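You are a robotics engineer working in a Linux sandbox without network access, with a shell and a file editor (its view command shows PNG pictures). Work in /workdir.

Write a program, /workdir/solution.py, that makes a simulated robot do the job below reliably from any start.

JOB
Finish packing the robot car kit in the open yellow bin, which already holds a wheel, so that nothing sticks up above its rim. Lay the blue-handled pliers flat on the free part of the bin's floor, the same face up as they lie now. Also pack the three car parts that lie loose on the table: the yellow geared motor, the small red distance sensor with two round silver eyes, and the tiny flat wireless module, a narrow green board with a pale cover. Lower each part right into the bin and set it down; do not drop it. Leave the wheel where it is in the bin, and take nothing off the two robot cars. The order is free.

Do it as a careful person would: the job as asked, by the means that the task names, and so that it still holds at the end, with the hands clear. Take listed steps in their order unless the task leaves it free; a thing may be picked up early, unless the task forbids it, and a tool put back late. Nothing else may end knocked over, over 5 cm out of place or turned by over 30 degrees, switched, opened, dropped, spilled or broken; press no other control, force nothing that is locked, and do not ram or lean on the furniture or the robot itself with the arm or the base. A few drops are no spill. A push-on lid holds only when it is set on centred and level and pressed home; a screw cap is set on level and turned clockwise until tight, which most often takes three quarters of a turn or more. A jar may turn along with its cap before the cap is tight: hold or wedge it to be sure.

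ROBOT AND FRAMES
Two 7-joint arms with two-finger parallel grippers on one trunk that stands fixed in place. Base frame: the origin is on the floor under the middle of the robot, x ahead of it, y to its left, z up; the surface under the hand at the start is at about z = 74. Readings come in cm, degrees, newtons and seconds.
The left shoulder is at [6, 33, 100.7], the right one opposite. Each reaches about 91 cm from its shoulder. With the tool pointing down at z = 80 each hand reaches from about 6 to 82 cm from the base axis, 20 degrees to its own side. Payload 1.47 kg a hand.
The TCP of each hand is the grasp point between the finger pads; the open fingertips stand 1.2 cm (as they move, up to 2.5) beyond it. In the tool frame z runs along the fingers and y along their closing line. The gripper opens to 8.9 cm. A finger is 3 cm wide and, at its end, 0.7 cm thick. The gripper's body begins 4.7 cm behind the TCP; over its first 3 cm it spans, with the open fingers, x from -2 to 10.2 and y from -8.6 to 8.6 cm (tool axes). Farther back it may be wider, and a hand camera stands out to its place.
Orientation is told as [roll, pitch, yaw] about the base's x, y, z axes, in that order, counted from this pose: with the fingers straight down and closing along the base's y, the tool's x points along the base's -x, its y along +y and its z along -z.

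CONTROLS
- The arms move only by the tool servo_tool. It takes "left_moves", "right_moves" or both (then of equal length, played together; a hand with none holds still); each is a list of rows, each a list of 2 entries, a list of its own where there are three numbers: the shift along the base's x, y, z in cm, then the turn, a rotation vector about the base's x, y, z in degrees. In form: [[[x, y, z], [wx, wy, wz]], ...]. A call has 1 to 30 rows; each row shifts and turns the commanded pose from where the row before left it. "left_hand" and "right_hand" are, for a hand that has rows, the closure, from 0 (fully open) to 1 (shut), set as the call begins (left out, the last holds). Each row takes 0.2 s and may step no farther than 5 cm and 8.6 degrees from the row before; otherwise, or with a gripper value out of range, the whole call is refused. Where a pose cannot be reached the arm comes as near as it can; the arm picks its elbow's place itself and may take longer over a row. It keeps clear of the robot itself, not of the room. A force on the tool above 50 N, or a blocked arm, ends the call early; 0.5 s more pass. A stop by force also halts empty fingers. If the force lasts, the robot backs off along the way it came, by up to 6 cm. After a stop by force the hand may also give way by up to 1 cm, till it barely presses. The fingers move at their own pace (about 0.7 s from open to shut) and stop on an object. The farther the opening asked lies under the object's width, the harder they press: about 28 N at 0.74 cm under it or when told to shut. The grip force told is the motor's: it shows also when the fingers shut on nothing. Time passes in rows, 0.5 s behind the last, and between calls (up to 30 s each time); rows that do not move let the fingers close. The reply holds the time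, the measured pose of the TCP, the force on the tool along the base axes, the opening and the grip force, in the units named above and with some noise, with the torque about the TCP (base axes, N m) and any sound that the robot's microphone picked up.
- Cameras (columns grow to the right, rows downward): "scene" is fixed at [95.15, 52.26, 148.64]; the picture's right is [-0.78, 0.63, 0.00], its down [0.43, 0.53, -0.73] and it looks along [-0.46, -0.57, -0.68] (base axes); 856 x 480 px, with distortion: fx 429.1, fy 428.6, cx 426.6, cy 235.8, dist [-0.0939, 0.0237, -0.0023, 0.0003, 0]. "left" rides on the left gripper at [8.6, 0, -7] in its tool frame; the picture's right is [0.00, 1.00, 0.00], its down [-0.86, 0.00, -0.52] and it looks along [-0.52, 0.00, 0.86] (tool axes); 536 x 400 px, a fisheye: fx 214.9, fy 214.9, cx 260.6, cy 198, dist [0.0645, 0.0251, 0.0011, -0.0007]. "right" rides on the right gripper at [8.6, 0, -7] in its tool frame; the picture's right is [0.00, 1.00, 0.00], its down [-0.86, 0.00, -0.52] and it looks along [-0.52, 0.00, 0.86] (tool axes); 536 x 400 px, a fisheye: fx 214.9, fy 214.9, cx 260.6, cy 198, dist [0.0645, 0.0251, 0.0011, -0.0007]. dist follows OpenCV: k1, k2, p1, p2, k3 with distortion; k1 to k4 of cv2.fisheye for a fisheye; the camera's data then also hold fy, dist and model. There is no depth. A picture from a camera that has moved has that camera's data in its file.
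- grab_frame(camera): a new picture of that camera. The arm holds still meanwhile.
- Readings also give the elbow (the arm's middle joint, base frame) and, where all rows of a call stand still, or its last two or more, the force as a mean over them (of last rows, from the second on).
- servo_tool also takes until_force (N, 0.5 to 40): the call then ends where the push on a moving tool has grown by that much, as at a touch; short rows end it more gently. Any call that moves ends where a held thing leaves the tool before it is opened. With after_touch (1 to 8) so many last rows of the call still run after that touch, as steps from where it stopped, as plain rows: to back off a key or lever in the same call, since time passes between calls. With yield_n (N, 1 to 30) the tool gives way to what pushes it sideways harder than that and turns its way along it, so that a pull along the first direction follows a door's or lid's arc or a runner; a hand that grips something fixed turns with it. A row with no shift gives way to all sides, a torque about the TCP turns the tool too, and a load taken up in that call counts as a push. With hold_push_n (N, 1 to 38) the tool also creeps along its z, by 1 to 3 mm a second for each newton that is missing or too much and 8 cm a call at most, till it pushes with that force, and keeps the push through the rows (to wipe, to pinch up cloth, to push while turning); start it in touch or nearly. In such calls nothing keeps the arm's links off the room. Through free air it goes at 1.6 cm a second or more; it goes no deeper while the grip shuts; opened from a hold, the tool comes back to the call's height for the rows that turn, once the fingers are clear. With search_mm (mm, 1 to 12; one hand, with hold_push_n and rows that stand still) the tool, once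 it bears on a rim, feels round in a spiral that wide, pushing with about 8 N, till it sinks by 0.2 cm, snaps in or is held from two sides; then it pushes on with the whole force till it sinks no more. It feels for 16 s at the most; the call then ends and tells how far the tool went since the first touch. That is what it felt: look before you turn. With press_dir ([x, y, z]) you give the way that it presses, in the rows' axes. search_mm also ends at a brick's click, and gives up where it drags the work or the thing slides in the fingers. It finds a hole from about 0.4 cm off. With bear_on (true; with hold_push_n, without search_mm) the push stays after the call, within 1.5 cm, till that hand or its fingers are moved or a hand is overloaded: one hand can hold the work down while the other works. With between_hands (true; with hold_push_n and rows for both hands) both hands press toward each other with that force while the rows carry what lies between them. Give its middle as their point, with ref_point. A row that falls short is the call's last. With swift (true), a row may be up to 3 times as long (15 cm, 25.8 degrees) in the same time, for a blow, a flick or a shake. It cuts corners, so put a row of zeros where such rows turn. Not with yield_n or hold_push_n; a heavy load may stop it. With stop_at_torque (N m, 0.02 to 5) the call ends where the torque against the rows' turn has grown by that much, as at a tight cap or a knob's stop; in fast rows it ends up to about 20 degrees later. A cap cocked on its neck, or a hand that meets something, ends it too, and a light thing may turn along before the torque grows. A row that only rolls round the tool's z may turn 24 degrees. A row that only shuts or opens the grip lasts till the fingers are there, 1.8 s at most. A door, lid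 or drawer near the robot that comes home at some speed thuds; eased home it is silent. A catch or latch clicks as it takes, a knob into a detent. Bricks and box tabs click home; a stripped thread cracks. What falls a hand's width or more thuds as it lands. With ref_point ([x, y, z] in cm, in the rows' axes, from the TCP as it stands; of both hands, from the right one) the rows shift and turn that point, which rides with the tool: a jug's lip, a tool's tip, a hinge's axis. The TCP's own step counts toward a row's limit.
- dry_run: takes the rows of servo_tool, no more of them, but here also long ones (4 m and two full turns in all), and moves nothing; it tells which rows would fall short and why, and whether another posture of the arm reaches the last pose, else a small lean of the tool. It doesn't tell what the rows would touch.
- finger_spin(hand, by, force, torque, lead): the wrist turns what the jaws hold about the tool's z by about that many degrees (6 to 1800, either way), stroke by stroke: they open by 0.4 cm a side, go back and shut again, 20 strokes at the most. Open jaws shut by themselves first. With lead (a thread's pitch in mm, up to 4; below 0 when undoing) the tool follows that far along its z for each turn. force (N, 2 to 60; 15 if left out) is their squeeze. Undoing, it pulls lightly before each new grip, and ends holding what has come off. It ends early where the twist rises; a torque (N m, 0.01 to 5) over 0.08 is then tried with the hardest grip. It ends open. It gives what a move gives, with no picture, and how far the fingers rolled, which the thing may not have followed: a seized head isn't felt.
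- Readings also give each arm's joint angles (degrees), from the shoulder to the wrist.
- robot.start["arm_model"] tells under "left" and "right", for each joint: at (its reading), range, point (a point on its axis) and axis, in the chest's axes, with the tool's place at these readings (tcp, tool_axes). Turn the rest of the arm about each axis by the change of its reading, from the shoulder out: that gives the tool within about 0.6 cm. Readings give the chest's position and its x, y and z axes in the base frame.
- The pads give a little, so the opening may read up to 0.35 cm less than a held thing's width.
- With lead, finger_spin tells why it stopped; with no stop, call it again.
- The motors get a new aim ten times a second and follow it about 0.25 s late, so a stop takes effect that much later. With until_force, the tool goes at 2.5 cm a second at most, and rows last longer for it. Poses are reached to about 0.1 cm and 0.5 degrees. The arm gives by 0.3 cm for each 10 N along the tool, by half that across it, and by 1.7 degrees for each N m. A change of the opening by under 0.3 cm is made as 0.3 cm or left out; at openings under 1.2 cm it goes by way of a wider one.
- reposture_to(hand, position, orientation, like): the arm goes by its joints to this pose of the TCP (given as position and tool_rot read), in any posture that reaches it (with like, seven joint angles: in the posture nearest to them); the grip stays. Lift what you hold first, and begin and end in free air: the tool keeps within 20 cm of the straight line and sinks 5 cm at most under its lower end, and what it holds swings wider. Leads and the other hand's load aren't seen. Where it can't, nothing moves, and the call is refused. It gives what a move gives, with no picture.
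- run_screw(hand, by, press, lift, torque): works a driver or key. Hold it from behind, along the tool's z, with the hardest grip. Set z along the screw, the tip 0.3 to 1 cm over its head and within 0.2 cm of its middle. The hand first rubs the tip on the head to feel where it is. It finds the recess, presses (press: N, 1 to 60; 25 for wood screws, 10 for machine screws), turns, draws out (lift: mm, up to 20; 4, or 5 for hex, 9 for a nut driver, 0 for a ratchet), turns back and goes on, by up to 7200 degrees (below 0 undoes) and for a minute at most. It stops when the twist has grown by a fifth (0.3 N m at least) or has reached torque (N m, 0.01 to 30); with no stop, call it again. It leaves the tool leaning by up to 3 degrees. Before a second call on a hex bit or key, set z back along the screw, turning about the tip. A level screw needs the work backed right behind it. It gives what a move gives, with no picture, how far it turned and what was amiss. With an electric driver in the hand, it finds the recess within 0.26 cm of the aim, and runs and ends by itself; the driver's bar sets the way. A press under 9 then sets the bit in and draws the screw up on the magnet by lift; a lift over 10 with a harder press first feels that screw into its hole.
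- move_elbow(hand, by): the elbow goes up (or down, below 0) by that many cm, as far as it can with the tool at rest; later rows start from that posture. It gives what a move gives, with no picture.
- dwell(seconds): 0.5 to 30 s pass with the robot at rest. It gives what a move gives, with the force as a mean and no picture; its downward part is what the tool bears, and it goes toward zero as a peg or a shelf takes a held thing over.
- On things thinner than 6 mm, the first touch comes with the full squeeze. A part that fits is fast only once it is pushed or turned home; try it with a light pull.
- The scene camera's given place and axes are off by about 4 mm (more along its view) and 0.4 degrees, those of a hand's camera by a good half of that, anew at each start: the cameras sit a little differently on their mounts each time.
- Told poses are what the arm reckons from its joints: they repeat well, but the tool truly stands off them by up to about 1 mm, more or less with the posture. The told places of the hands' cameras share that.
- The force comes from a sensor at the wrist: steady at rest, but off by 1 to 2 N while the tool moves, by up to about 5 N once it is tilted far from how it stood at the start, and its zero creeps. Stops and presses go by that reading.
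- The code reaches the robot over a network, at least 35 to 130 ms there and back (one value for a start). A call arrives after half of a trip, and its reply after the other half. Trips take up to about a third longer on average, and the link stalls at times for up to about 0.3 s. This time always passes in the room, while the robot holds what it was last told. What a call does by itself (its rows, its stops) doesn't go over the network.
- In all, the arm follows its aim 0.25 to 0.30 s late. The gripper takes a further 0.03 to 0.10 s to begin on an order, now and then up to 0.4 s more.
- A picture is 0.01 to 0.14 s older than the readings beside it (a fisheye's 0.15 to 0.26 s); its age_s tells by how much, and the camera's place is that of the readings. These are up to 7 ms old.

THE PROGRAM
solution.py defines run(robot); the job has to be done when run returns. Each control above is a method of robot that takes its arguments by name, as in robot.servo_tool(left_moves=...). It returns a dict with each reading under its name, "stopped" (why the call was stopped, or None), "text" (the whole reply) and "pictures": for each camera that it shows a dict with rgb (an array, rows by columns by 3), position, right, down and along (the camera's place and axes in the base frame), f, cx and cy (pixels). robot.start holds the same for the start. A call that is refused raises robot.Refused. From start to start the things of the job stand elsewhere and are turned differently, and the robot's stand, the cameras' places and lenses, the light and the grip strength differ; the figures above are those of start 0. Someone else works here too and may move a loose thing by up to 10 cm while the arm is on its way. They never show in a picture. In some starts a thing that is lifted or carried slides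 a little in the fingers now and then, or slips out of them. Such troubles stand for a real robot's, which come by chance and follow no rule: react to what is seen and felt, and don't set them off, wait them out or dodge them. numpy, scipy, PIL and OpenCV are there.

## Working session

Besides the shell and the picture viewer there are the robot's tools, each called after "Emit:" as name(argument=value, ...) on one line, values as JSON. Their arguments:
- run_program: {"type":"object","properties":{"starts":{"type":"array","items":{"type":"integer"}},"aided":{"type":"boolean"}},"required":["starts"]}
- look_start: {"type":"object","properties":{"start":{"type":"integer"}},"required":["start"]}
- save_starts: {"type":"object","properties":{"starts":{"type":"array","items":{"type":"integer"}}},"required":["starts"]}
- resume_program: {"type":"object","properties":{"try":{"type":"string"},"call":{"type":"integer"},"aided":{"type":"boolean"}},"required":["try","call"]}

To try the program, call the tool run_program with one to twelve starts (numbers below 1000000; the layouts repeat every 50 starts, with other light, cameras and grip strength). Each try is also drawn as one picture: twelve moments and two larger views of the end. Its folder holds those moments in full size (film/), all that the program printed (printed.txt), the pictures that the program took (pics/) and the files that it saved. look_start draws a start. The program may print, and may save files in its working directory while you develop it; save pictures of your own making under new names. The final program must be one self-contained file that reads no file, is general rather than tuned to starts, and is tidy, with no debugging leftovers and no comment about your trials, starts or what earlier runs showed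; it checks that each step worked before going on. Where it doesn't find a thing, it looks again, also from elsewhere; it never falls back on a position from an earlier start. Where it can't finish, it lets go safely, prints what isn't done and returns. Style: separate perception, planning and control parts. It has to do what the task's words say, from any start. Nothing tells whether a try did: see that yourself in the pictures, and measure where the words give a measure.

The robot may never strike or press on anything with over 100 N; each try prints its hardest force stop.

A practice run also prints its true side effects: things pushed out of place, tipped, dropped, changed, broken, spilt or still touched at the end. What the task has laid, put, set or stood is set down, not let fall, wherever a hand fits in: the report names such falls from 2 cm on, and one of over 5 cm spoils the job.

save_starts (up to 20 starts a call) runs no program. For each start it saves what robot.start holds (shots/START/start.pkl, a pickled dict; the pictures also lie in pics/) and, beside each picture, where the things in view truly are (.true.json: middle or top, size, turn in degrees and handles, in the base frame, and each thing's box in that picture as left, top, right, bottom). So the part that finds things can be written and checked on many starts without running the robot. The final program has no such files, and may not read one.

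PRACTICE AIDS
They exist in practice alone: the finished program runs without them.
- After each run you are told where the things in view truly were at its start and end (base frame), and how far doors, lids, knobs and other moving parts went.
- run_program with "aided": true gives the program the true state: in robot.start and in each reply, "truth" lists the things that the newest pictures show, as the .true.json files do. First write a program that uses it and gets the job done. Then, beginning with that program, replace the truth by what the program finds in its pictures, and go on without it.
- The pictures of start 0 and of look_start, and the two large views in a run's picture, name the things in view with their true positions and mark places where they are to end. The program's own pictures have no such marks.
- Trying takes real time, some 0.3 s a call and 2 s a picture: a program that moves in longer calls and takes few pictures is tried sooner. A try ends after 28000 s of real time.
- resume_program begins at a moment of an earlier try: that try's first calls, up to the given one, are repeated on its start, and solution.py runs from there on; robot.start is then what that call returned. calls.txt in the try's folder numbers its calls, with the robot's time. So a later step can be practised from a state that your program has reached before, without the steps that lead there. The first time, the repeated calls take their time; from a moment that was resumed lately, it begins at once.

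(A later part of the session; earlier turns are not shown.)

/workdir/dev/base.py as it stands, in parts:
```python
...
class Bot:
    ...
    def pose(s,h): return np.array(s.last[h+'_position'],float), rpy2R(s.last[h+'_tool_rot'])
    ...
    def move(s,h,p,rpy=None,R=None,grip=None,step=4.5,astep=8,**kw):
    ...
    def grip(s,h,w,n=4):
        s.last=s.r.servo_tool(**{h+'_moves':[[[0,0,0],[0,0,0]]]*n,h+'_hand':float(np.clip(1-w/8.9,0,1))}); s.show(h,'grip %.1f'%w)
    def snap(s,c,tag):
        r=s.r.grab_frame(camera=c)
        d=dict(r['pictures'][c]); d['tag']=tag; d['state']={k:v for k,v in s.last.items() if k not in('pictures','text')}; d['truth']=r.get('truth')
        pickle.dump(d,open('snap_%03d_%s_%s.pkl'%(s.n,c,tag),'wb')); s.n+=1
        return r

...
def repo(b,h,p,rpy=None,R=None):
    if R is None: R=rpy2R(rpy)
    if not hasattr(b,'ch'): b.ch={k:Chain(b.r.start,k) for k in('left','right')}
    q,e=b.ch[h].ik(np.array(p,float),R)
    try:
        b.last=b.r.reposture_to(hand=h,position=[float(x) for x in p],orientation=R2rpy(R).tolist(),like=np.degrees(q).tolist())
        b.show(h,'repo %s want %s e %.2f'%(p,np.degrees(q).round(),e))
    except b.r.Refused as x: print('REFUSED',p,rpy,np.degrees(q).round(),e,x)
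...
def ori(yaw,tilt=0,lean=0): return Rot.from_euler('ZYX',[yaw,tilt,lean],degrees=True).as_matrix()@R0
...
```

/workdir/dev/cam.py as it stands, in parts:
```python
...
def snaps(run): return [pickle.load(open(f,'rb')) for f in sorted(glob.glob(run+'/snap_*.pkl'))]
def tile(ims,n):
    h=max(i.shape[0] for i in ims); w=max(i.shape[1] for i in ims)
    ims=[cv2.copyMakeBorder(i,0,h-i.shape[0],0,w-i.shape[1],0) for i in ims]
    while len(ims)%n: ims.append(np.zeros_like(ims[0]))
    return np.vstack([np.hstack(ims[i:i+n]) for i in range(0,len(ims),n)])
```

Emit:
run_program(starts=[1], aided=true)

```text
start 1: the program ran to its end; ended at 157 s after 100 calls; force stops 0; side effects: none; picture: runs/009_start1/film.png
truly, at the start (base frame, cm): pliers middle [55.8, 16.2, 74.8], turned 180.0 degrees; parts bin top [31.0, 15.0, 74.4], turned 0.0 degrees; wireless module middle [79.6, 14.2, 74.3], turned 12.0 degrees; parts bin middle [31.0, 15.0, 80.2], turned 0.0 degrees; geared motor middle [37.5, -11.6, 75.1], turned 157.0 degrees; distance sensor middle [61.4, 0.4, 74.9], turned 161.0 degrees; empty tape core middle [48.5, -10.5, 74.9], turned -90.0 degrees; tester plunger middle [52.5, -17.3, 75.9], slid to -0.0 (shut 0.0, open 0.8); insulating tape middle [54.0, -4.0, 74.9], turned -90.0 degrees; spare wheel middle [34.4, 20.5, 75.6], turned -90.0 degrees; battery tester middle [52.5, -21.5, 75.3], turned -90.0 degrees; marker pen middle [48.0, 31.0, 74.9], turned -70.0 degrees; rechargeable battery middle [50.5, -34.6, 75.1], turned 0.0 degrees
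truly, at the end (base frame, cm): pliers middle [55.3, 15.8, 74.8], turned -176.0 degrees; parts bin top [31.0, 15.0, 74.4], turned 0.0 degrees; wireless module middle [79.6, 14.2, 74.3], turned 12.0 degrees; parts bin middle [31.0, 15.0, 80.2], turned 0.0 degrees; geared motor middle [37.5, -11.6, 75.1], turned 157.0 degrees; distance sensor middle [61.4, 0.4, 74.9], turned 161.0 degrees; jumper wire middle [77.9, 17.3, 82.7]; jumper wire middle [78.9, 15.6, 80.9]; jumper wire middle [81.1, 16.0, 84.3]; propped car motor driver middle [80.7, 18.5, 81.9], turned -85.0 degrees; jumper wire middle [80.9, 20.7, 83.6]; jumper wire middle [81.1, 14.5, 80.1]; marker pen middle [48.0, 31.0, 74.9], turned -70.0 degrees; battery middle [81.8, 17.4, 80.1], turned -92.0 degrees; insulating tape middle [54.0, -4.0, 74.9], turned -90.0 degrees; battery middle [81.9, 20.3, 80.1], turned -92.0 degrees
truly, parts that move: tester plunger slides from 0 (shut) to 8 (open) mm: -0 at the start, -0 to -0 on the way, -0 at the end; caster wheel turns from 0 (shut) to 360 (open) degrees: 2.8 at the start, 2.8 to 2.8 on the way, 2.8 at the end; upload button slides from 0 (shut) to 1 (open) mm: -0 at the start, -0 to -0 on the way, -0 at the end; drive wheel turns from 0 (shut) to 360 (open) degrees: -0 at the start, -0 to -0 on the way, -0 at the end
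[-0.1, 0.1, -2.0] w 1.44 27.5 T [-0.06, -0.05, 0.0] stopped in row 13 
    pliers ([55.8, 16.2, 74.8], -178.0, 1)
--- u,v -4 2.0
touch [59.96, 13.59, 76.46] F [-0.1, 0.0, 0.2] w 2.36 0.0 T [0.0, -0.02, 0.0] stopped in row 26 
  contact err -0.03
shut [59.95, 13.6, 76.57] F [0.2, -0.1, 0.0] w 1.41 27.3 T [0.0, -0.04, 0.0] 
    pliers ([55.7, 16.2, 74.8], -178.0, 1)
  weight -2.1 com [-1.7  1. ]
    pliers ([55.7, 16.2, 80.7], -178.0, 1)
moved [59.81, 13.58, 82.41] F [-0.1, 0.0, -2.3] w 1.41 27.7 T [-0.04, -0.08, 0.01] 
    pliers ([55.5, 16.3, 80.7], -176.0, 1)
touch [59.89, 13.59, 76.6] F [-0.3, 0.0, -1.7] w 1.41 28.1 T [-0.04, -0.13, -0.01] stopped in row 9 (
    pliers ([55.6, 16.3, 74.8], -176.0, 1)
--- u,v 5.8 0
touch [49.89, 15.11, 76.35] F [-0.3, 0.0, 0.4] w 4.03 0.1 T [0.0, -0.04, 0.01] stopped in row 25 
  contact err -0.04
shut [49.8, 15.21, 76.45] F [0.0, 2.3, 2.5] w 2.47 28.2 T [0.04, -0.09, 0.07] 
    pliers ([55.7, 16.2, 74.8], -177.0, 1)
  weight -2.2 com [-1.1 -0.4]
    pliers ([55.7, 16.1, 80.6], -177.0, 2)
moved [49.7, 15.15, 82.39] F [-0.4, -0.2, -2.0] w 2.47 27.8 T [0.01, 0.08, 0.0] 
    pliers ([55.6, 16.2, 80.1], -177.0, 6)
touch [49.65, 15.18, 76.5] F [0.1, 0.0, -1.6] w 2.47 27.8 T [-0.04, 0.04, -0.01] stopped in row 12 
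    pliers ([55.5, 16.2, 74.8], -177.0, 1)
--- u,v 1.5 0
touch [54.09, 15.3, 76.05] F [-0.2, 0.1, 0.5] w 6.0 0.2 T [0.01, -0.01, 0.0] stopped in row 26 
  contact err -0.03
shut [54.09, 15.36, 76.29] F [1.6, 1.8, 2.1] w 4.83 28.1 T [0.01, -0.04, 0.03] 
    pliers ([55.6, 16.1, 74.8], -177.0, 1)
  weight -2.2 com [-2.5  1.1]
    pliers ([55.5, 16.1, 80.7], -177.0, 1)
moved [54.02, 15.19, 82.14] F [-0.3, -0.1, -2.0] w 4.83 28.4 T [0.01, 0.02, 0.0] 
    pliers ([55.5, 16.0, 80.6], -177.0, 2)
touch [54.02, 15.29, 76.32] F [-0.2, -0.1, -1.9] w 4.83 28.2 T [0.0, 0.0, -0.01] stopped in row 10 
    pliers ([55.4, 16.0, 74.8], -177.0, 1)
--- u,v -4 0
touch [59.38, 15.45, 75.81] F [-0.3, -0.1, 0.3] w 7.03 0.1 T [0.01, -0.01, 0.01] stopped in row 26 
  contact err -0.04
shut [59.47, 15.57, 76.18] F [0.4, 2.5, 3.5] w 5.51 28.0 T [-0.04, -0.09, -0.03] 
    pliers ([55.4, 16.0, 74.8], -176.0, 1)
  weight -2.0 com [-0.5 -0.2]
    pliers ([55.3, 15.8, 80.5], -176.0, 1)
moved [59.33, 15.35, 81.96] F [-0.1, 0.3, -2.2] w 5.51 28.2 T [-0.03, -0.08, 0.0] 
    pliers ([55.2, 15.8, 80.6], -176.0, 1)
touch [59.35, 15.4, 76.18] F [-0.1, 0.1, -1.9] w 5.51 27.7 T [-0.02, -0.08, 0.0] stopped in row 8 (
    pliers ([55.3, 15.8, 74.8], -176.0, 1)
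```

```bash
cd /workdir; R=$(ls -d runs/* | tail -1); grep -v touch $R/printed.txt | cut -c1-100 | head -30; cd dev;  python3 -c "
from cam import *
S=snaps('../$R')
cv2.imwrite('/tmp/a.png',tile([s['rgb'][100:330,130:400,::-1] for s in S[2::4]],5))
"
```

```text
--- u,v -2.2 1.9
  contact err -0.03
shut [57.96, 13.55, 76.57] F [0.3, 0.1, 0.1] w 1.44 27.6 T [-0.02, -0.01, 0.0] 
    pliers ([55.8, 16.2, 74.8], 180.0, 1)
  weight -2.1 com [-0.8 -0.5]
    pliers ([55.8, 16.1, 80.7], 180.0, 1)
moved [57.95, 13.51, 82.57] F [0.0, 0.1, -2.1] w 1.44 27.7 T [-0.07, -0.03, 0.0] 
    pliers ([55.7, 16.2, 80.8], -178.0, 1)
    pliers ([55.8, 16.2, 74.8], -178.0, 1)
--- u,v -4 2.0
  contact err -0.03
shut [59.95, 13.6, 76.57] F [0.2, -0.1, 0.0] w 1.41 27.3 T [0.0, -0.04, 0.0] 
    pliers ([55.7, 16.2, 74.8], -178.0, 1)
  weight -2.1 com [-1.7  1. ]
    pliers ([55.7, 16.2, 80.7], -178.0, 1)
moved [59.81, 13.58, 82.41] F [-0.1, 0.0, -2.3] w 1.41 27.7 T [-0.04, -0.08, 0.01] 
    pliers ([55.5, 16.3, 80.7], -176.0, 1)
    pliers ([55.6, 16.3, 74.8], -176.0, 1)
--- u,v 5.8 0
  contact err -0.04
shut [49.8, 15.21, 76.45] F [0.0, 2.3, 2.5] w 2.47 28.2 T [0.04, -0.09, 0.07] 
    pliers ([55.7, 16.2, 74.8], -177.0, 1)
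  weight -2.2 com [-1.1 -0.4]
    pliers ([55.7, 16.1, 80.6], -177.0, 2)
moved [49.7, 15.15, 82.39] F [-0.4, -0.2, -2.0] w 2.47 27.8 T [0.01, 0.08, 0.0] 
    pliers ([55.6, 16.2, 80.1], -177.0, 6)
    pliers ([55.5, 16.2, 74.8], -177.0, 1)
--- u,v 1.5 0
  contact err -0.03
shut [54.09, 15.36, 76.29] F [1.6, 1.8, 2.1] w 4.83 28.1 T [0.01, -0.04, 0.03] 
```

View /tmp/a.png

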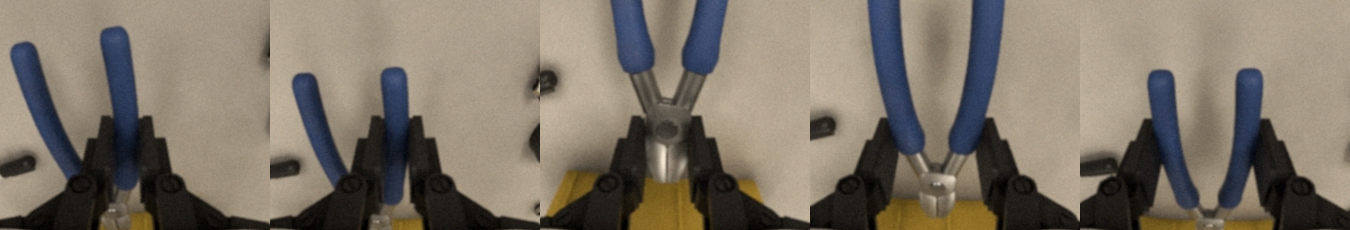

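```bash
cd /workdir
cat > solution.py <<'E'
import sys,os
sys.path.insert(0,'/workdir/dev')
from base import *
def run(robot):
    b=Bot(robot); b.show=lambda *a:None
    def look(h,c,yaw,tilt,tag):
        R=ori(yaw,tilt); b.repo(h,np.array(c)-R@[8.6,0,-7],R=R); return b.snap(h,tag)
    T={}
    def note(r):
        for t in r['truth']:
            if 'centre' in t: T[t['name']]=t
    note(robot.start)
    B=np.array(T['parts bin']['centre'])
    sh={'left':np.array([6,33]),'right':np.array([6,-33])}
    b.repo('right',[28,-45,110],[0,0,-120])
    for h,sg in(('left',1),('right',-1)):
        for x,y in((50,36),(80,36),(80,11),(50,11)):
            az=np.degrees(np.arctan2(sg*y-sh[h][1],x-6))
            note(look(h,[x,sg*y,108],180+az,31,'survey'))
        for n in ['pliers','geared motor','distance sensor','wireless module']:
            p=np.array(T[n]['centre'])
            if (p[1]>0)!=(h=='left'): continue
            d=p[:2]-sh[h]; r=np.linalg.norm(d); u=d/r; az=np.degrees(np.arctan2(d[1],d[0]))
            far=p[0]-B[0]>35; near=p[0]-B[0]<26 and abs(p[1]-B[1])<24
            look(h,[*(sh[h]+u*min(r,82)),105 if far else 101],180+az,31,n.split()[-1])
            if not far and not near and r<78:
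                b.move(h,[*(p[:2]-u*2),84],R=ori(180+az,12)); b.snap(h,'low_'+n.split()[-1]); b.move(h,[*(p[:2]-u*4),94])
        b.grip(h,1.8)
        for yaw,tilt,lean,x,y in (((100,10,-10,1,-5),(180,10,0,4,-3)) if h=='left' else ((-120,10,10,2,-6),)):
            b.repo(h,[B[0]+x,B[1]+y,96],R=ori(yaw,tilt,lean)); b.move(h,[B[0]+x,B[1]+y,92]); b.snap(h,'bin')
        b.move(h,b.pose(h)[0]+[0,0,8])
        if h=='left': b.repo('left',[28,45,110],[0,0,120])
E
```

```text
(no output)
```

Emit:
run_program(starts=[0,3,4,6,8,12,13,14,16,17,18], aided=true)

```text
start 0: the program ran to its end; ended at 62 s after 48 calls; force stops 0; side effects: none; picture: runs/010_start0/film.png
truly, at the start (base frame, cm): pliers middle [70.7, 2.8, 74.8], turned 136.0 degrees; parts bin top [46.0, 10.0, 74.4], turned 0.0 degrees; wireless module middle [76.0, 24.9, 74.3], turned 48.0 degrees; parts bin middle [46.0, 10.0, 80.2], turned 0.0 degrees; geared motor middle [44.5, -20.7, 75.1], turned -172.0 degrees; distance sensor middle [79.8, -9.9, 74.9], turned 125.0 degrees; spare wheel middle [49.4, 15.5, 75.6], turned -90.0 degrees
truly, at the end (base frame, cm): pliers middle [70.7, 2.8, 74.8], turned 136.0 degrees; parts bin top [46.0, 10.0, 74.4], turned 0.0 degrees; wireless module middle [76.0, 24.9, 74.3], turned 48.0 degrees; parts bin middle [46.0, 10.0, 80.2], turned 0.0 degrees; geared motor middle [44.5, -20.7, 75.1], turned -172.0 degrees; distance sensor middle [79.8, -9.9, 74.9], turned 125.0 degrees; spare wheel middle [49.4, 15.5, 75.6], turned -90.0 degrees; insulating tape middle [69.0, -9.0, 74.9], turned -90.0 degrees; empty tape core middle [63.5, -15.5, 74.9], turned -90.0 degrees; marker pen middle [63.0, 26.0, 74.9], turned -70.0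 degrees; tester plunger middle [67.5, -22.3, 75.9], slid to -0.0 (shut 0.0, open 0.8); kitchen scale tare button middle [42.4, 68.5, 75.9], slid to -0.0 (shut 0.0, open 0.2); battery tester middle [67.5, -26.5, 75.3], turned -90.0 degrees
truly, parts that move: kitchen scale tare button slides from 0 (shut) to 2 (open) mm: -0 at the start, -0 to -0 on the way, -0 at the end; upload button slides from 0 (shut) to 1 (open) mm: -0 at the start, -0 to -0 on the way, -0 at the end; tester plunger slides from 0 (shut) to 8 (open) mm: -0 at the start, -0 to -0 on the way, -0 at the end; test wheel turns from 0 (shut) to 360 (open) degrees: -0 at the start, -0 to -0 on the way, -0 at the end; voltage dial turns from 0 (shut) to 270 (open) degrees: 0 at the start, 0 to 0 on the way, 0 at the end; drive wheel turns from 0 (shut) to 360 (open) degrees: -0 at the start, -0 to -0 on the way, -0 at the end

start 3: the program ran to its end; ended at 56 s after 45 calls; force stops 0; side effects: none; picture: runs/010_start3/film.png
truly, at the start (base frame, cm): pliers middle [66.7, 7.2, 74.8], turned -179.0 degrees; parts bin top [46.0, 5.0, 74.4], turned 0.0 degrees; wireless module middle [75.2, 22.2, 74.3], turned -4.0 degrees; parts bin middle [46.0, 5.0, 80.2], turned 0.0 degrees; geared motor middle [57.7, -22.3, 75.1], turned -178.0 degrees; distance sensor middle [83.2, 9.3, 74.9], turned 1.0 degrees; spare wheel middle [49.4, 10.5, 75.6], turned -90.0 degrees; empty tape core middle [63.5, -20.5, 74.9], turned -90.0 degrees
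truly, at the end (base frame, cm): pliers middle [66.7, 7.2, 74.8], turned -179.0 degrees; parts bin top [46.0, 5.0, 74.4], turned 0.0 degrees; wireless module middle [75.2, 22.2, 74.3], turned -4.0 degrees; parts bin middle [46.0, 5.0, 80.2], turned 0.0 degrees; geared motor middle [57.7, -22.3, 75.1], turned -178.0 degrees; distance sensor middle [83.2, 9.3, 74.9], turned 1.0 degrees; spare wheel middle [49.4, 10.5, 75.6], turned -90.0 degrees; insulating tape middle [69.0, -14.0, 74.9], turned -90.0 degrees; empty tape core middle [63.5, -20.5, 74.9], turned -90.0 degrees; marker pen middle [63.0, 21.0, 74.9], turned -70.0 degrees; tester plunger middle [67.5, -27.3, 75.9], slid to -0.0 (shut 0.0, open 0.8); kitchen scale tare button middle [42.4, 63.5, 75.9], slid to -0.0 (shut 0.0, open 0.2); battery tester middle [67.5, -31.5, 75.3], turned -90.0 degrees
truly, parts that move: kitchen scale tare button slides from 0 (shut) to 2 (open) mm: -0 at the start, -0 to -0 on the way, -0 at the end; upload button slides from 0 (shut) to 1 (open) mm: -0 at the start, -0 to -0 on the way, -0 at the end; tester plunger slides from 0 (shut) to 8 (open) mm: -0 at the start, -0 to -0 on the way, -0 at the end; test wheel turns from 0 (shut) to 360 (open) degrees: -0 at the start, -0 to -0 on the way, -0 at the end

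start 4: the program ran to its end; ended at 51 s after 45 calls; force stops 0; side effects: none; picture: runs/010_start4/film.png
truly, at the start (base frame, cm): pliers middle [54.6, -6.4, 74.8], turned 82.0 degrees; parts bin top [41.0, 5.0, 74.4], turned 0.0 degrees; wireless module middle [74.0, 15.6, 74.3], turned 146.0 degrees; parts bin middle [41.0, 5.0, 80.2], turned 0.0 degrees; geared motor middle [35.6, -16.3, 75.1], turned -104.0 degrees; distance sensor middle [74.9, -9.8, 74.9], turned -147.0 degrees; spare wheel middle [44.4, 10.5, 75.6], turned -90.0 degrees; empty tape core middle [58.5, -20.5, 74.9], turned -90.0 degrees
truly, at the end (base frame, cm): pliers middle [54.6, -6.4, 74.8], turned 82.0 degrees; parts bin top [41.0, 5.0, 74.4], turned 0.0 degrees; wireless module middle [74.0, 15.6, 74.3], turned 146.0 degrees; parts bin middle [41.0, 5.0, 80.2], turned 0.0 degrees; geared motor middle [35.6, -16.3, 75.1], turned -104.0 degrees; distance sensor middle [74.9, -9.8, 74.9], turned -147.0 degrees; spare wheel middle [44.4, 10.5, 75.6], turned -90.0 degrees; insulating tape middle [64.0, -14.0, 74.9], turned -90.0 degrees; empty tape core middle [58.5, -20.5, 74.9], turned -90.0 degrees; marker pen middle [58.0, 21.0, 74.9], turned -70.0 degrees; kitchen scale tare button middle [37.4, 63.5, 75.9], slid to -0.0 (shut 0.0, open 0.2); tester plunger middle [62.5, -27.3, 75.9], slid to -0.0 (shut 0.0, open 0.8); battery tester middle [62.5, -31.5, 75.3], turned -90.0 degrees
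truly, parts that move: kitchen scale tare button slides from 0 (shut) to 2 (open) mm: -0 at the start, -0 to -0 on the way, -0 at the end; upload button slides from 0 (shut) to 1 (open) mm: -0 at the start, -0 to -0 on the way, -0 at the end; tester plunger slides from 0 (shut) to 8 (open) mm: -0 at the start, -0 to -0 on the way, -0 at the end; test wheel turns from 0 (shut) to 360 (open) degrees: -0 at the start, -0 to -0 on the way, -0 at the end; supply switch turns from -12 (shut) to 12 (open) degrees: -12 at the start, -12 to -12 on the way, -12 at the end; drive wheel turns from 0 (shut) to 360 (open) degrees: -0 at the start, -0 to -0 on the way, -0 at the end
REFUSED [ 32.31969246 -18.15071405  90.57050145] None [  8. -61.  35. 178.  53.  34. -33.] 0.0005246956140978106 it found no way there; nothing moved

start 6: the program ran to its end; ended at 57 s after 45 calls; force stops 0; side effects: none; picture: runs/010_start6/film.png
truly, at the start (base frame, cm): pliers middle [61.9, 12.7, 74.8], turned 163.0 degrees; parts bin top [41.0, 15.0, 74.4], turned 0.0 degrees; wireless module middle [83.6, 5.0, 74.3], turned 94.0 degrees; parts bin middle [41.0, 15.0, 80.2], turned 0.0 degrees; geared motor middle [43.3, -24.2, 75.1], turned 122.0 degrees; distance sensor middle [75.0, 14.9, 74.9], turned -47.0 degrees; spare wheel middle [44.4, 20.5, 75.6], turned -90.0 degrees; marker pen middle [58.0, 31.0, 74.9], turned -70.0 degrees; empty tape core middle [58.5, -10.5, 74.9], turned -90.0 degrees
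truly, at the end (base frame, cm): pliers middle [61.9, 12.7, 74.8], turned 163.0 degrees; parts bin top [41.0, 15.0, 74.4], turned 0.0 degrees; wireless module middle [83.6, 5.0, 74.3], turned 94.0 degrees; parts bin middle [41.0, 15.0, 80.2], turned 0.0 degrees; geared motor middle [43.3, -24.2, 75.1], turned 122.0 degrees; distance sensor middle [75.0, 14.9, 74.9], turned -47.0 degrees; spare wheel middle [44.4, 20.5, 75.6], turned -90.0 degrees; insulating tape middle [64.0, -4.0, 74.9], turned -90.0 degrees; empty tape core middle [58.5, -10.5, 74.9], turned -90.0 degrees; marker pen middle [58.0, 31.0, 74.9], turned -70.0 degrees; tester plunger middle [62.5, -17.3, 75.9], slid to -0.0 (shut 0.0, open 0.8); battery tester middle [62.5, -21.5, 75.3], turned -90.0 degrees
truly, parts that move: tester plunger slides from 0 (shut) to 8 (open) mm: -0 at the start, -0 to -0 on the way, -0 at the end; test wheel turns from 0 (shut) to 360 (open) degrees: -0 at the start, -0 to -0 on the way, -0 at the end; voltage dial turns from 0 (shut) to 270 (open) degrees: 0 at the start, 0 to 0 on the way, 0 at the end; supply switch turns from -12 (shut) to 12 (open) degrees: -12 at the start, -12 to -12 on the way, -12 at the end

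start 8: the program ran to its end; ended at 55 s after 45 calls; force stops 0; side effects: none; picture: runs/010_start8/film.png
truly, at the start (base frame, cm): pliers middle [53.6, 3.9, 74.8], turned 77.0 degrees; parts bin top [41.0, 10.0, 74.4], turned 0.0 degrees; wireless module middle [70.5, 23.1, 74.3], turned 168.0 degrees; parts bin middle [41.0, 10.0, 80.2], turned 0.0 degrees; geared motor middle [61.8, -1.8, 75.1], turned 124.0 degrees; distance sensor middle [72.5, 3.9, 74.9], turned 110.0 degrees; spare wheel middle [44.4, 15.5, 75.6], turned -90.0 degrees; marker pen middle [58.0, 26.0, 74.9], turned -70.0 degrees; cross screwdriver middle [57.5, 43.0, 75.5], turned -78.0 degrees; empty tape core middle [58.5, -15.5, 74.9], turned -90.0 degrees
truly, at the end (base frame, cm): pliers middle [53.6, 3.9, 74.8], turned 77.0 degrees; parts bin top [41.0, 10.0, 74.4], turned 0.0 degrees; wireless module middle [70.5, 23.1, 74.3], turned 168.0 degrees; parts bin middle [41.0, 10.0, 80.2], turned 0.0 degrees; geared motor middle [61.8, -1.8, 75.1], turned 124.0 degrees; distance sensor middle [72.5, 3.9, 74.9], turned 110.0 degrees; spare wheel middle [44.4, 15.5, 75.6], turned -90.0 degrees; insulating tape middle [64.0, -9.0, 74.9], turned -90.0 degrees; empty tape core middle [58.5, -15.5, 74.9], turned -90.0 degrees; marker pen middle [58.0, 26.0, 74.9], turned -70.0 degrees; tester plunger middle [62.5, -22.3, 75.9], slid to -0.0 (shut 0.0, open 0.8); kitchen scale tare button middle [37.4, 68.5, 75.9], slid to -0.0 (shut 0.0, open 0.2); battery tester middle [62.5, -26.5, 75.3], turned -90.0 degrees
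truly, parts that move: kitchen scale tare button slides from 0 (shut) to 2 (open) mm: -0 at the start, -0 to -0 on the way, -0 at the end; tester plunger slides from 0 (shut) to 8 (open) mm: -0 at the start, -0 to -0 on the way, -0 at the end; upload button slides from 0 (shut) to 1 (open) mm: -0 at the start, -0 to -0 on the way, -0 at the end; test wheel turns from 0 (shut) to 360 (open) degrees: -0 at the start, -0 to -0 on the way, -0 at the end; voltage dial turns from 0 (shut) to 270 (open) degrees: 0 at the start, 0 to 0 on the way, 0 at the end; supply switch turns from -12 (shut) to 12 (open) degrees: -12 at the start, -12 to -12 on the way, -12 at the end; drive wheel turns from 0 (shut) to 360 (open) degrees: -0 at the start, -0 to -0 on the way, -0 at the end

start 12: the program ran to its end; ended at 52 s after 42 calls; force stops 0; side effects: none; picture: runs/010_start12/film.png
truly, at the start (base frame, cm): pliers middle [60.4, 4.9, 74.8], turned -174.0 degrees; parts bin top [41.0, 15.0, 74.4], turned 0.0 degrees; wireless module middle [84.4, 26.0, 74.3], turned -148.0 degrees; parts bin middle [41.0, 15.0, 80.2], turned 0.0 degrees; geared motor middle [37.4, -13.1, 75.1], turned -88.0 degrees; distance sensor middle [76.8, 13.4, 74.9], turned -51.0 degrees; spare wheel middle [44.4, 20.5, 75.6], turned -90.0 degrees; empty tape core middle [58.5, -10.5, 74.9], turned -90.0 degrees; marker pen middle [58.0, 31.0, 74.9], turned -70.0 degrees; tester plunger middle [62.5, -17.3, 75.9], slid to -0.0 (shut 0.0, open 0.8); insulating tape middle [64.0, -4.0, 74.9], turned -90.0 degrees
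truly, at the end (base frame, cm): pliers middle [60.4, 4.9, 74.8], turned -174.0 degrees; parts bin top [41.0, 15.0, 74.4], turned 0.0 degrees; wireless module middle [84.4, 26.0, 74.3], turned -148.0 degrees; parts bin middle [41.0, 15.0, 80.2], turned 0.0 degrees; geared motor middle [37.4, -13.1, 75.1], turned -88.0 degrees; distance sensor middle [76.8, 13.4, 74.9], turned -51.0 degrees; spare wheel middle [44.4, 20.5, 75.6], turned -90.0 degrees; insulating tape middle [64.0, -4.0, 74.9], turned -90.0 degrees; empty tape core middle [58.5, -10.5, 74.9], turned -90.0 degrees; marker pen middle [58.0, 31.0, 74.9], turned -70.0 degrees; tester plunger middle [62.5, -17.3, 75.9], slid to -0.0 (shut 0.0, open 0.8); battery tester middle [62.5, -21.5, 75.3], turned -90.0 degrees
truly, parts that move: tester plunger slides from 0 (shut) to 8 (open) mm: -0 at the start, -0 to -0 on the way, -0 at the end; test wheel turns from 0 (shut) to 360 (open) degrees: -0 at the start, -0 to -0 on the way, -0 at the end; voltage dial turns from 0 (shut) to 270 (open) degrees: 0 at the start, 0 to 0 on the way, 0 at the end; supply switch turns from -12 (shut) to 12 (open) degrees: -12 at the start, -12 to -12 on the way, -12 at the end; drive wheel turns from 0 (shut) to 360 (open) degrees: -0 at the start, -0 to -0 on the way, -0 at the end

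start 13: the program ran to its end; ended at 55 s after 42 calls; force stops 0; side effects: none; picture: runs/010_start13/film.png
truly, at the start (base frame, cm): pliers middle [59.5, 9.4, 74.8], turned -91.0 degrees; parts bin top [46.0, 10.0, 74.4], turned 0.0 degrees; wireless module middle [83.0, 15.4, 74.3], turned 6.0 degrees; parts bin middle [46.0, 10.0, 80.2], turned 0.0 degrees; geared motor middle [69.5, 1.2, 75.1], turned -174.0 degrees; distance sensor middle [76.1, 20.9, 74.9], turned 134.0 degrees; spare wheel middle [49.4, 15.5, 75.6], turned -90.0 degrees; empty tape core middle [63.5, -15.5, 74.9], turned -90.0 degrees
truly, at the end (base frame, cm): pliers middle [59.5, 9.4, 74.8], turned -91.0 degrees; parts bin top [46.0, 10.0, 74.4], turned 0.0 degrees; wireless module middle [83.0, 15.4, 74.3], turned 6.0 degrees; parts bin middle [46.0, 10.0, 80.2], turned 0.0 degrees; geared motor middle [69.5, 1.2, 75.1], turned -174.0 degrees; distance sensor middle [76.1, 20.9, 74.9], turned 134.0 degrees; spare wheel middle [49.4, 15.5, 75.6], turned -90.0 degrees; insulating tape middle [69.0, -9.0, 74.9], turned -90.0 degrees; empty tape core middle [63.5, -15.5, 74.9], turned -90.0 degrees; marker pen middle [63.0, 26.0, 74.9], turned -70.0 degrees; tester plunger middle [67.5, -22.3, 75.9], slid to -0.0 (shut 0.0, open 0.8); kitchen scale tare button middle [42.4, 68.5, 75.9], slid to -0.0 (shut 0.0, open 0.2); battery tester middle [67.5, -26.5, 75.3], turned -90.0 degrees
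truly, parts that move: kitchen scale tare button slides from 0 (shut) to 2 (open) mm: -0 at the start, -0 to -0 on the way, -0 at the end; tester plunger slides from 0 (shut) to 8 (open) mm: -0 at the start, -0 to -0 on the way, -0 at the end; upload button slides from 0 (shut) to 1 (open) mm: -0 at the start, -0 to -0 on the way, -0 at the end; test wheel turns from 0 (shut) to 360 (open) degrees: -0 at the start, -0 to -0 on the way, -0 at the end; voltage dial turns from 0 (shut) to 270 (open) degrees: 0 at the start, 0 to 0 on the way, 0 at the end

start 14: the program ran to its end; ended at 61 s after 48 calls; force stops 0; side effects: none; picture: runs/010_start14/film.png
truly, at the start (base frame, cm): pliers middle [60.4, 6.3, 74.8], turned 102.0 degrees; parts bin top [46.0, 10.0, 74.4], turned 0.0 degrees; wireless module middle [79.3, 6.7, 74.3], turned -118.0 degrees; parts bin middle [46.0, 10.0, 80.2], turned 0.0 degrees; geared motor middle [57.5, -26.0, 75.1], turned -161.0 degrees; distance sensor middle [78.4, -21.3, 74.9], turned -119.0 degrees; spare wheel middle [49.4, 15.5, 75.6], turned -90.0 degrees; empty tape core middle [63.5, -15.5, 74.9], turned -90.0 degrees; tester plunger middle [67.5, -22.3, 75.9], slid to -0.0 (shut 0.0, open 0.8); battery tester middle [67.5, -26.5, 75.3], turned -90.0 degrees; insulating tape middle [69.0, -9.0, 74.9], turned -90.0 degrees
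truly, at the end (base frame, cm): pliers middle [60.4, 6.3, 74.8], turned 102.0 degrees; parts bin top [46.0, 10.0, 74.4], turned 0.0 degrees; wireless module middle [79.3, 6.7, 74.3], turned -118.0 degrees; parts bin middle [46.0, 10.0, 80.2], turned 0.0 degrees; geared motor middle [57.5, -26.0, 75.1], turned -161.0 degrees; distance sensor middle [78.4, -21.3, 74.9], turned -119.0 degrees; spare wheel middle [49.4, 15.5, 75.6], turned -90.0 degrees; insulating tape middle [69.0, -9.0, 74.9], turned -90.0 degrees; empty tape core middle [63.5, -15.5, 74.9], turned -90.0 degrees; marker pen middle [63.0, 26.0, 74.9], turned -70.0 degrees; tester plunger middle [67.5, -22.3, 75.9], slid to -0.0 (shut 0.0, open 0.8); kitchen scale tare button middle [42.4, 68.5, 75.9], slid to -0.0 (shut 0.0, open 0.2); battery tester middle [67.5, -26.5, 75.3], turned -90.0 degrees
truly, parts that move: tester plunger slides from 0 (shut) to 8 (open) mm: -0 at the start, -0 to -0 on the way, -0 at the end; kitchen scale tare button slides from 0 (shut) to 2 (open) mm: -0 at the start, -0 to -0 on the way, -0 at the end; test wheel turns from 0 (shut) to 360 (open) degrees: -0 at the start, -0 to -0 on the way, -0 at the end; voltage dial turns from 0 (shut) to 270 (open) degrees: 0 at the start, 0 to 0 on the way, 0 at the end; drive wheel turns from 0 (shut) to 360 (open) degrees: -0 at the start, -0 to -0 on the way, -0 at the end

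start 16: the program ran to its end; ended at 52 s after 42 calls; force stops 0; side effects: none; picture: runs/010_start16/film.png
truly, at the start (base frame, cm): pliers middle [66.1, 10.3, 74.8], turned -95.0 degrees; parts bin top [41.0, 5.0, 74.4], turned 0.0 degrees; wireless module middle [74.7, -2.2, 74.3], turned -111.0 degrees; parts bin middle [41.0, 5.0, 80.2], turned 0.0 degrees; geared motor middle [36.8, -13.2, 75.1], turned 4.0 degrees; distance sensor middle [78.5, 3.7, 74.9], turned 88.0 degrees; spare wheel middle [44.4, 10.5, 75.6], turned -90.0 degrees; empty tape core middle [58.5, -20.5, 74.9], turned -90.0 degrees; marker pen middle [58.0, 21.0, 74.9], turned -70.0 degrees
truly, at the end (base frame, cm): pliers middle [66.1, 10.3, 74.8], turned -95.0 degrees; parts bin top [41.0, 5.0, 74.4], turned 0.0 degrees; wireless module middle [74.7, -2.2, 74.3], turned -111.0 degrees; parts bin middle [41.0, 5.0, 80.2], turned 0.0 degrees; geared motor middle [36.8, -13.2, 75.1], turned 4.0 degrees; distance sensor middle [78.5, 3.7, 74.9], turned 88.0 degrees; spare wheel middle [44.4, 10.5, 75.6], turned -90.0 degrees; insulating tape middle [64.0, -14.0, 74.9], turned -90.0 degrees; empty tape core middle [58.5, -20.5, 74.9], turned -90.0 degrees; marker pen middle [58.0, 21.0, 74.9], turned -70.0 degrees; tester plunger middle [62.5, -27.3, 75.9], slid to -0.0 (shut 0.0, open 0.8); battery tester middle [62.5, -31.5, 75.3], turned -90.0 degrees
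truly, parts that move: kitchen scale tare button slides from 0 (shut) to 2 (open) mm: -0 at the start, -0 to -0 on the way, -0 at the end; tester plunger slides from 0 (shut) to 8 (open) mm: -0 at the start, -0 to -0 on the way, -0 at the end; test wheel turns from 0 (shut) to 360 (open) degrees: -0 at the start, -0 to -0 on the way, -0 at the end; supply switch turns from -12 (shut) to 12 (open) degrees: -12 at the start, -12 to -12 on the way, -12 at the end; drive wheel turns from 0 (shut) to 360 (open) degrees: -0 at the start, -0 to -0 on the way, -0 at the end

start 17: the program ran to its end; ended at 55 s after 42 calls; force stops 0; side effects: none; picture: runs/010_start17/film.png
truly, at the start (base frame, cm): pliers middle [70.7, 17.8, 74.8], turned -90.0 degrees; parts bin top [46.0, 15.0, 74.4], turned 0.0 degrees; wireless module middle [82.1, 12.3, 74.3], turned -88.0 degrees; parts bin middle [46.0, 15.0, 80.2], turned 0.0 degrees; geared motor middle [42.4, -2.2, 75.1], turned -125.0 degrees; distance sensor middle [77.1, 16.7, 74.9], turned 76.0 degrees; spare wheel middle [49.4, 20.5, 75.6], turned -90.0 degrees; marker pen middle [63.0, 31.0, 74.9], turned -70.0 degrees; cross screwdriver middle [62.5, 48.0, 75.5], turned -78.0 degrees
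truly, at the end (base frame, cm): pliers middle [70.7, 17.8, 74.8], turned -90.0 degrees; parts bin top [46.0, 15.0, 74.4], turned 0.0 degrees; wireless module middle [82.1, 12.3, 74.3], turned -88.0 degrees; parts bin middle [46.0, 15.0, 80.2], turned 0.0 degrees; geared motor middle [42.4, -2.2, 75.1], turned -125.0 degrees; distance sensor middle [77.1, 16.7, 74.9], turned 76.0 degrees; spare wheel middle [49.4, 20.5, 75.6], turned -90.0 degrees; insulating tape middle [69.0, -4.0, 74.9], turned -90.0 degrees; empty tape core middle [63.5, -10.5, 74.9], turned -90.0 degrees; marker pen middle [63.0, 31.0, 74.9], turned -70.0 degrees; tester plunger middle [67.5, -17.3, 75.9], slid to -0.0 (shut 0.0, open 0.8); battery tester middle [67.5, -21.5, 75.3], turned -90.0 degrees
truly, parts that move: kitchen scale tare button slides from 0 (shut) to 2 (open) mm: -0 at the start, -0 to -0 on the way, -0 at the end; tester plunger slides from 0 (shut) to 8 (open) mm: -0 at the start, -0 to -0 on the way, -0 at the end; caster fork turns from 0 (shut) to 360 (open) degrees: -0.3 at the start, -0.3 to -0.3 on the way, -0.3 at the end; test wheel turns from 0 (shut) to 360 (open) degrees: -0 at the start, -0 to -0 on the way, -0 at the end; voltage dial turns from 0 (shut) to 270 (open) degrees: 0 at the start, 0 to 0 on the way, 0 at the end; drive wheel turns from 0 (shut) to 360 (open) degrees: -0 at the start, -0 to -0 on the way, -0 at the end

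start 18: the program ran to its end; ended at 54 s after 42 calls; force stops 0; side effects: none; picture: runs/010_start18/film.png
truly, at the start (base frame, cm): pliers middle [67.3, 13.3, 74.8], turned 79.0 degrees; parts bin top [46.0, 15.0, 74.4], turned 0.0 degrees; wireless module middle [86.2, 6.6, 74.3], turned -101.0 degrees; parts bin middle [46.0, 15.0, 80.2], turned 0.0 degrees; geared motor middle [43.8, -4.6, 75.1], turned -121.0 degrees; distance sensor middle [78.1, 11.3, 74.9], turned 18.0 degrees; empty tape core middle [63.5, -10.5, 74.9], turned -90.0 degrees; spare wheel middle [49.4, 20.5, 75.6], turned -90.0 degrees
truly, at the end (base frame, cm): pliers middle [67.3, 13.3, 74.8], turned 79.0 degrees; parts bin top [46.0, 15.0, 74.4], turned 0.0 degrees; wireless module middle [86.2, 6.6, 74.3], turned -101.0 degrees; parts bin middle [46.0, 15.0, 80.2], turned 0.0 degrees; geared motor middle [43.8, -4.6, 75.1], turned -121.0 degrees; distance sensor middle [78.1, 11.3, 74.9], turned 18.0 degrees; spare wheel middle [49.4, 20.5, 75.6], turned -90.0 degrees; insulating tape middle [69.0, -4.0, 74.9], turned -90.0 degrees; empty tape core middle [63.5, -10.5, 74.9], turned -90.0 degrees; marker pen middle [63.0, 31.0, 74.9], turned -70.0 degrees; tester plunger middle [67.5, -17.3, 75.9], slid to -0.0 (shut 0.0, open 0.8); battery tester middle [67.5, -21.5, 75.3], turned -90.0 degrees
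truly, parts that move: kitchen scale tare button slides from 0 (shut) to 2 (open) mm: -0 at the start, -0 to -0 on the way, -0 at the end; tester plunger slides from 0 (shut) to 8 (open) mm: -0 at the start, -0 to -0 on the way, -0 at the end; test wheel turns from 0 (shut) to 360 (open) degrees: -0 at the start, -0 to -0 on the way, -0 at the end; voltage dial turns from 0 (shut) to 270 (open) degrees: 0 at the start, 0 to 0 on the way, 0 at the end; drive wheel turns from 0 (shut) to 360 (open) degrees: -0 at the start, -0 to -0 on the way, -0 at the end
```

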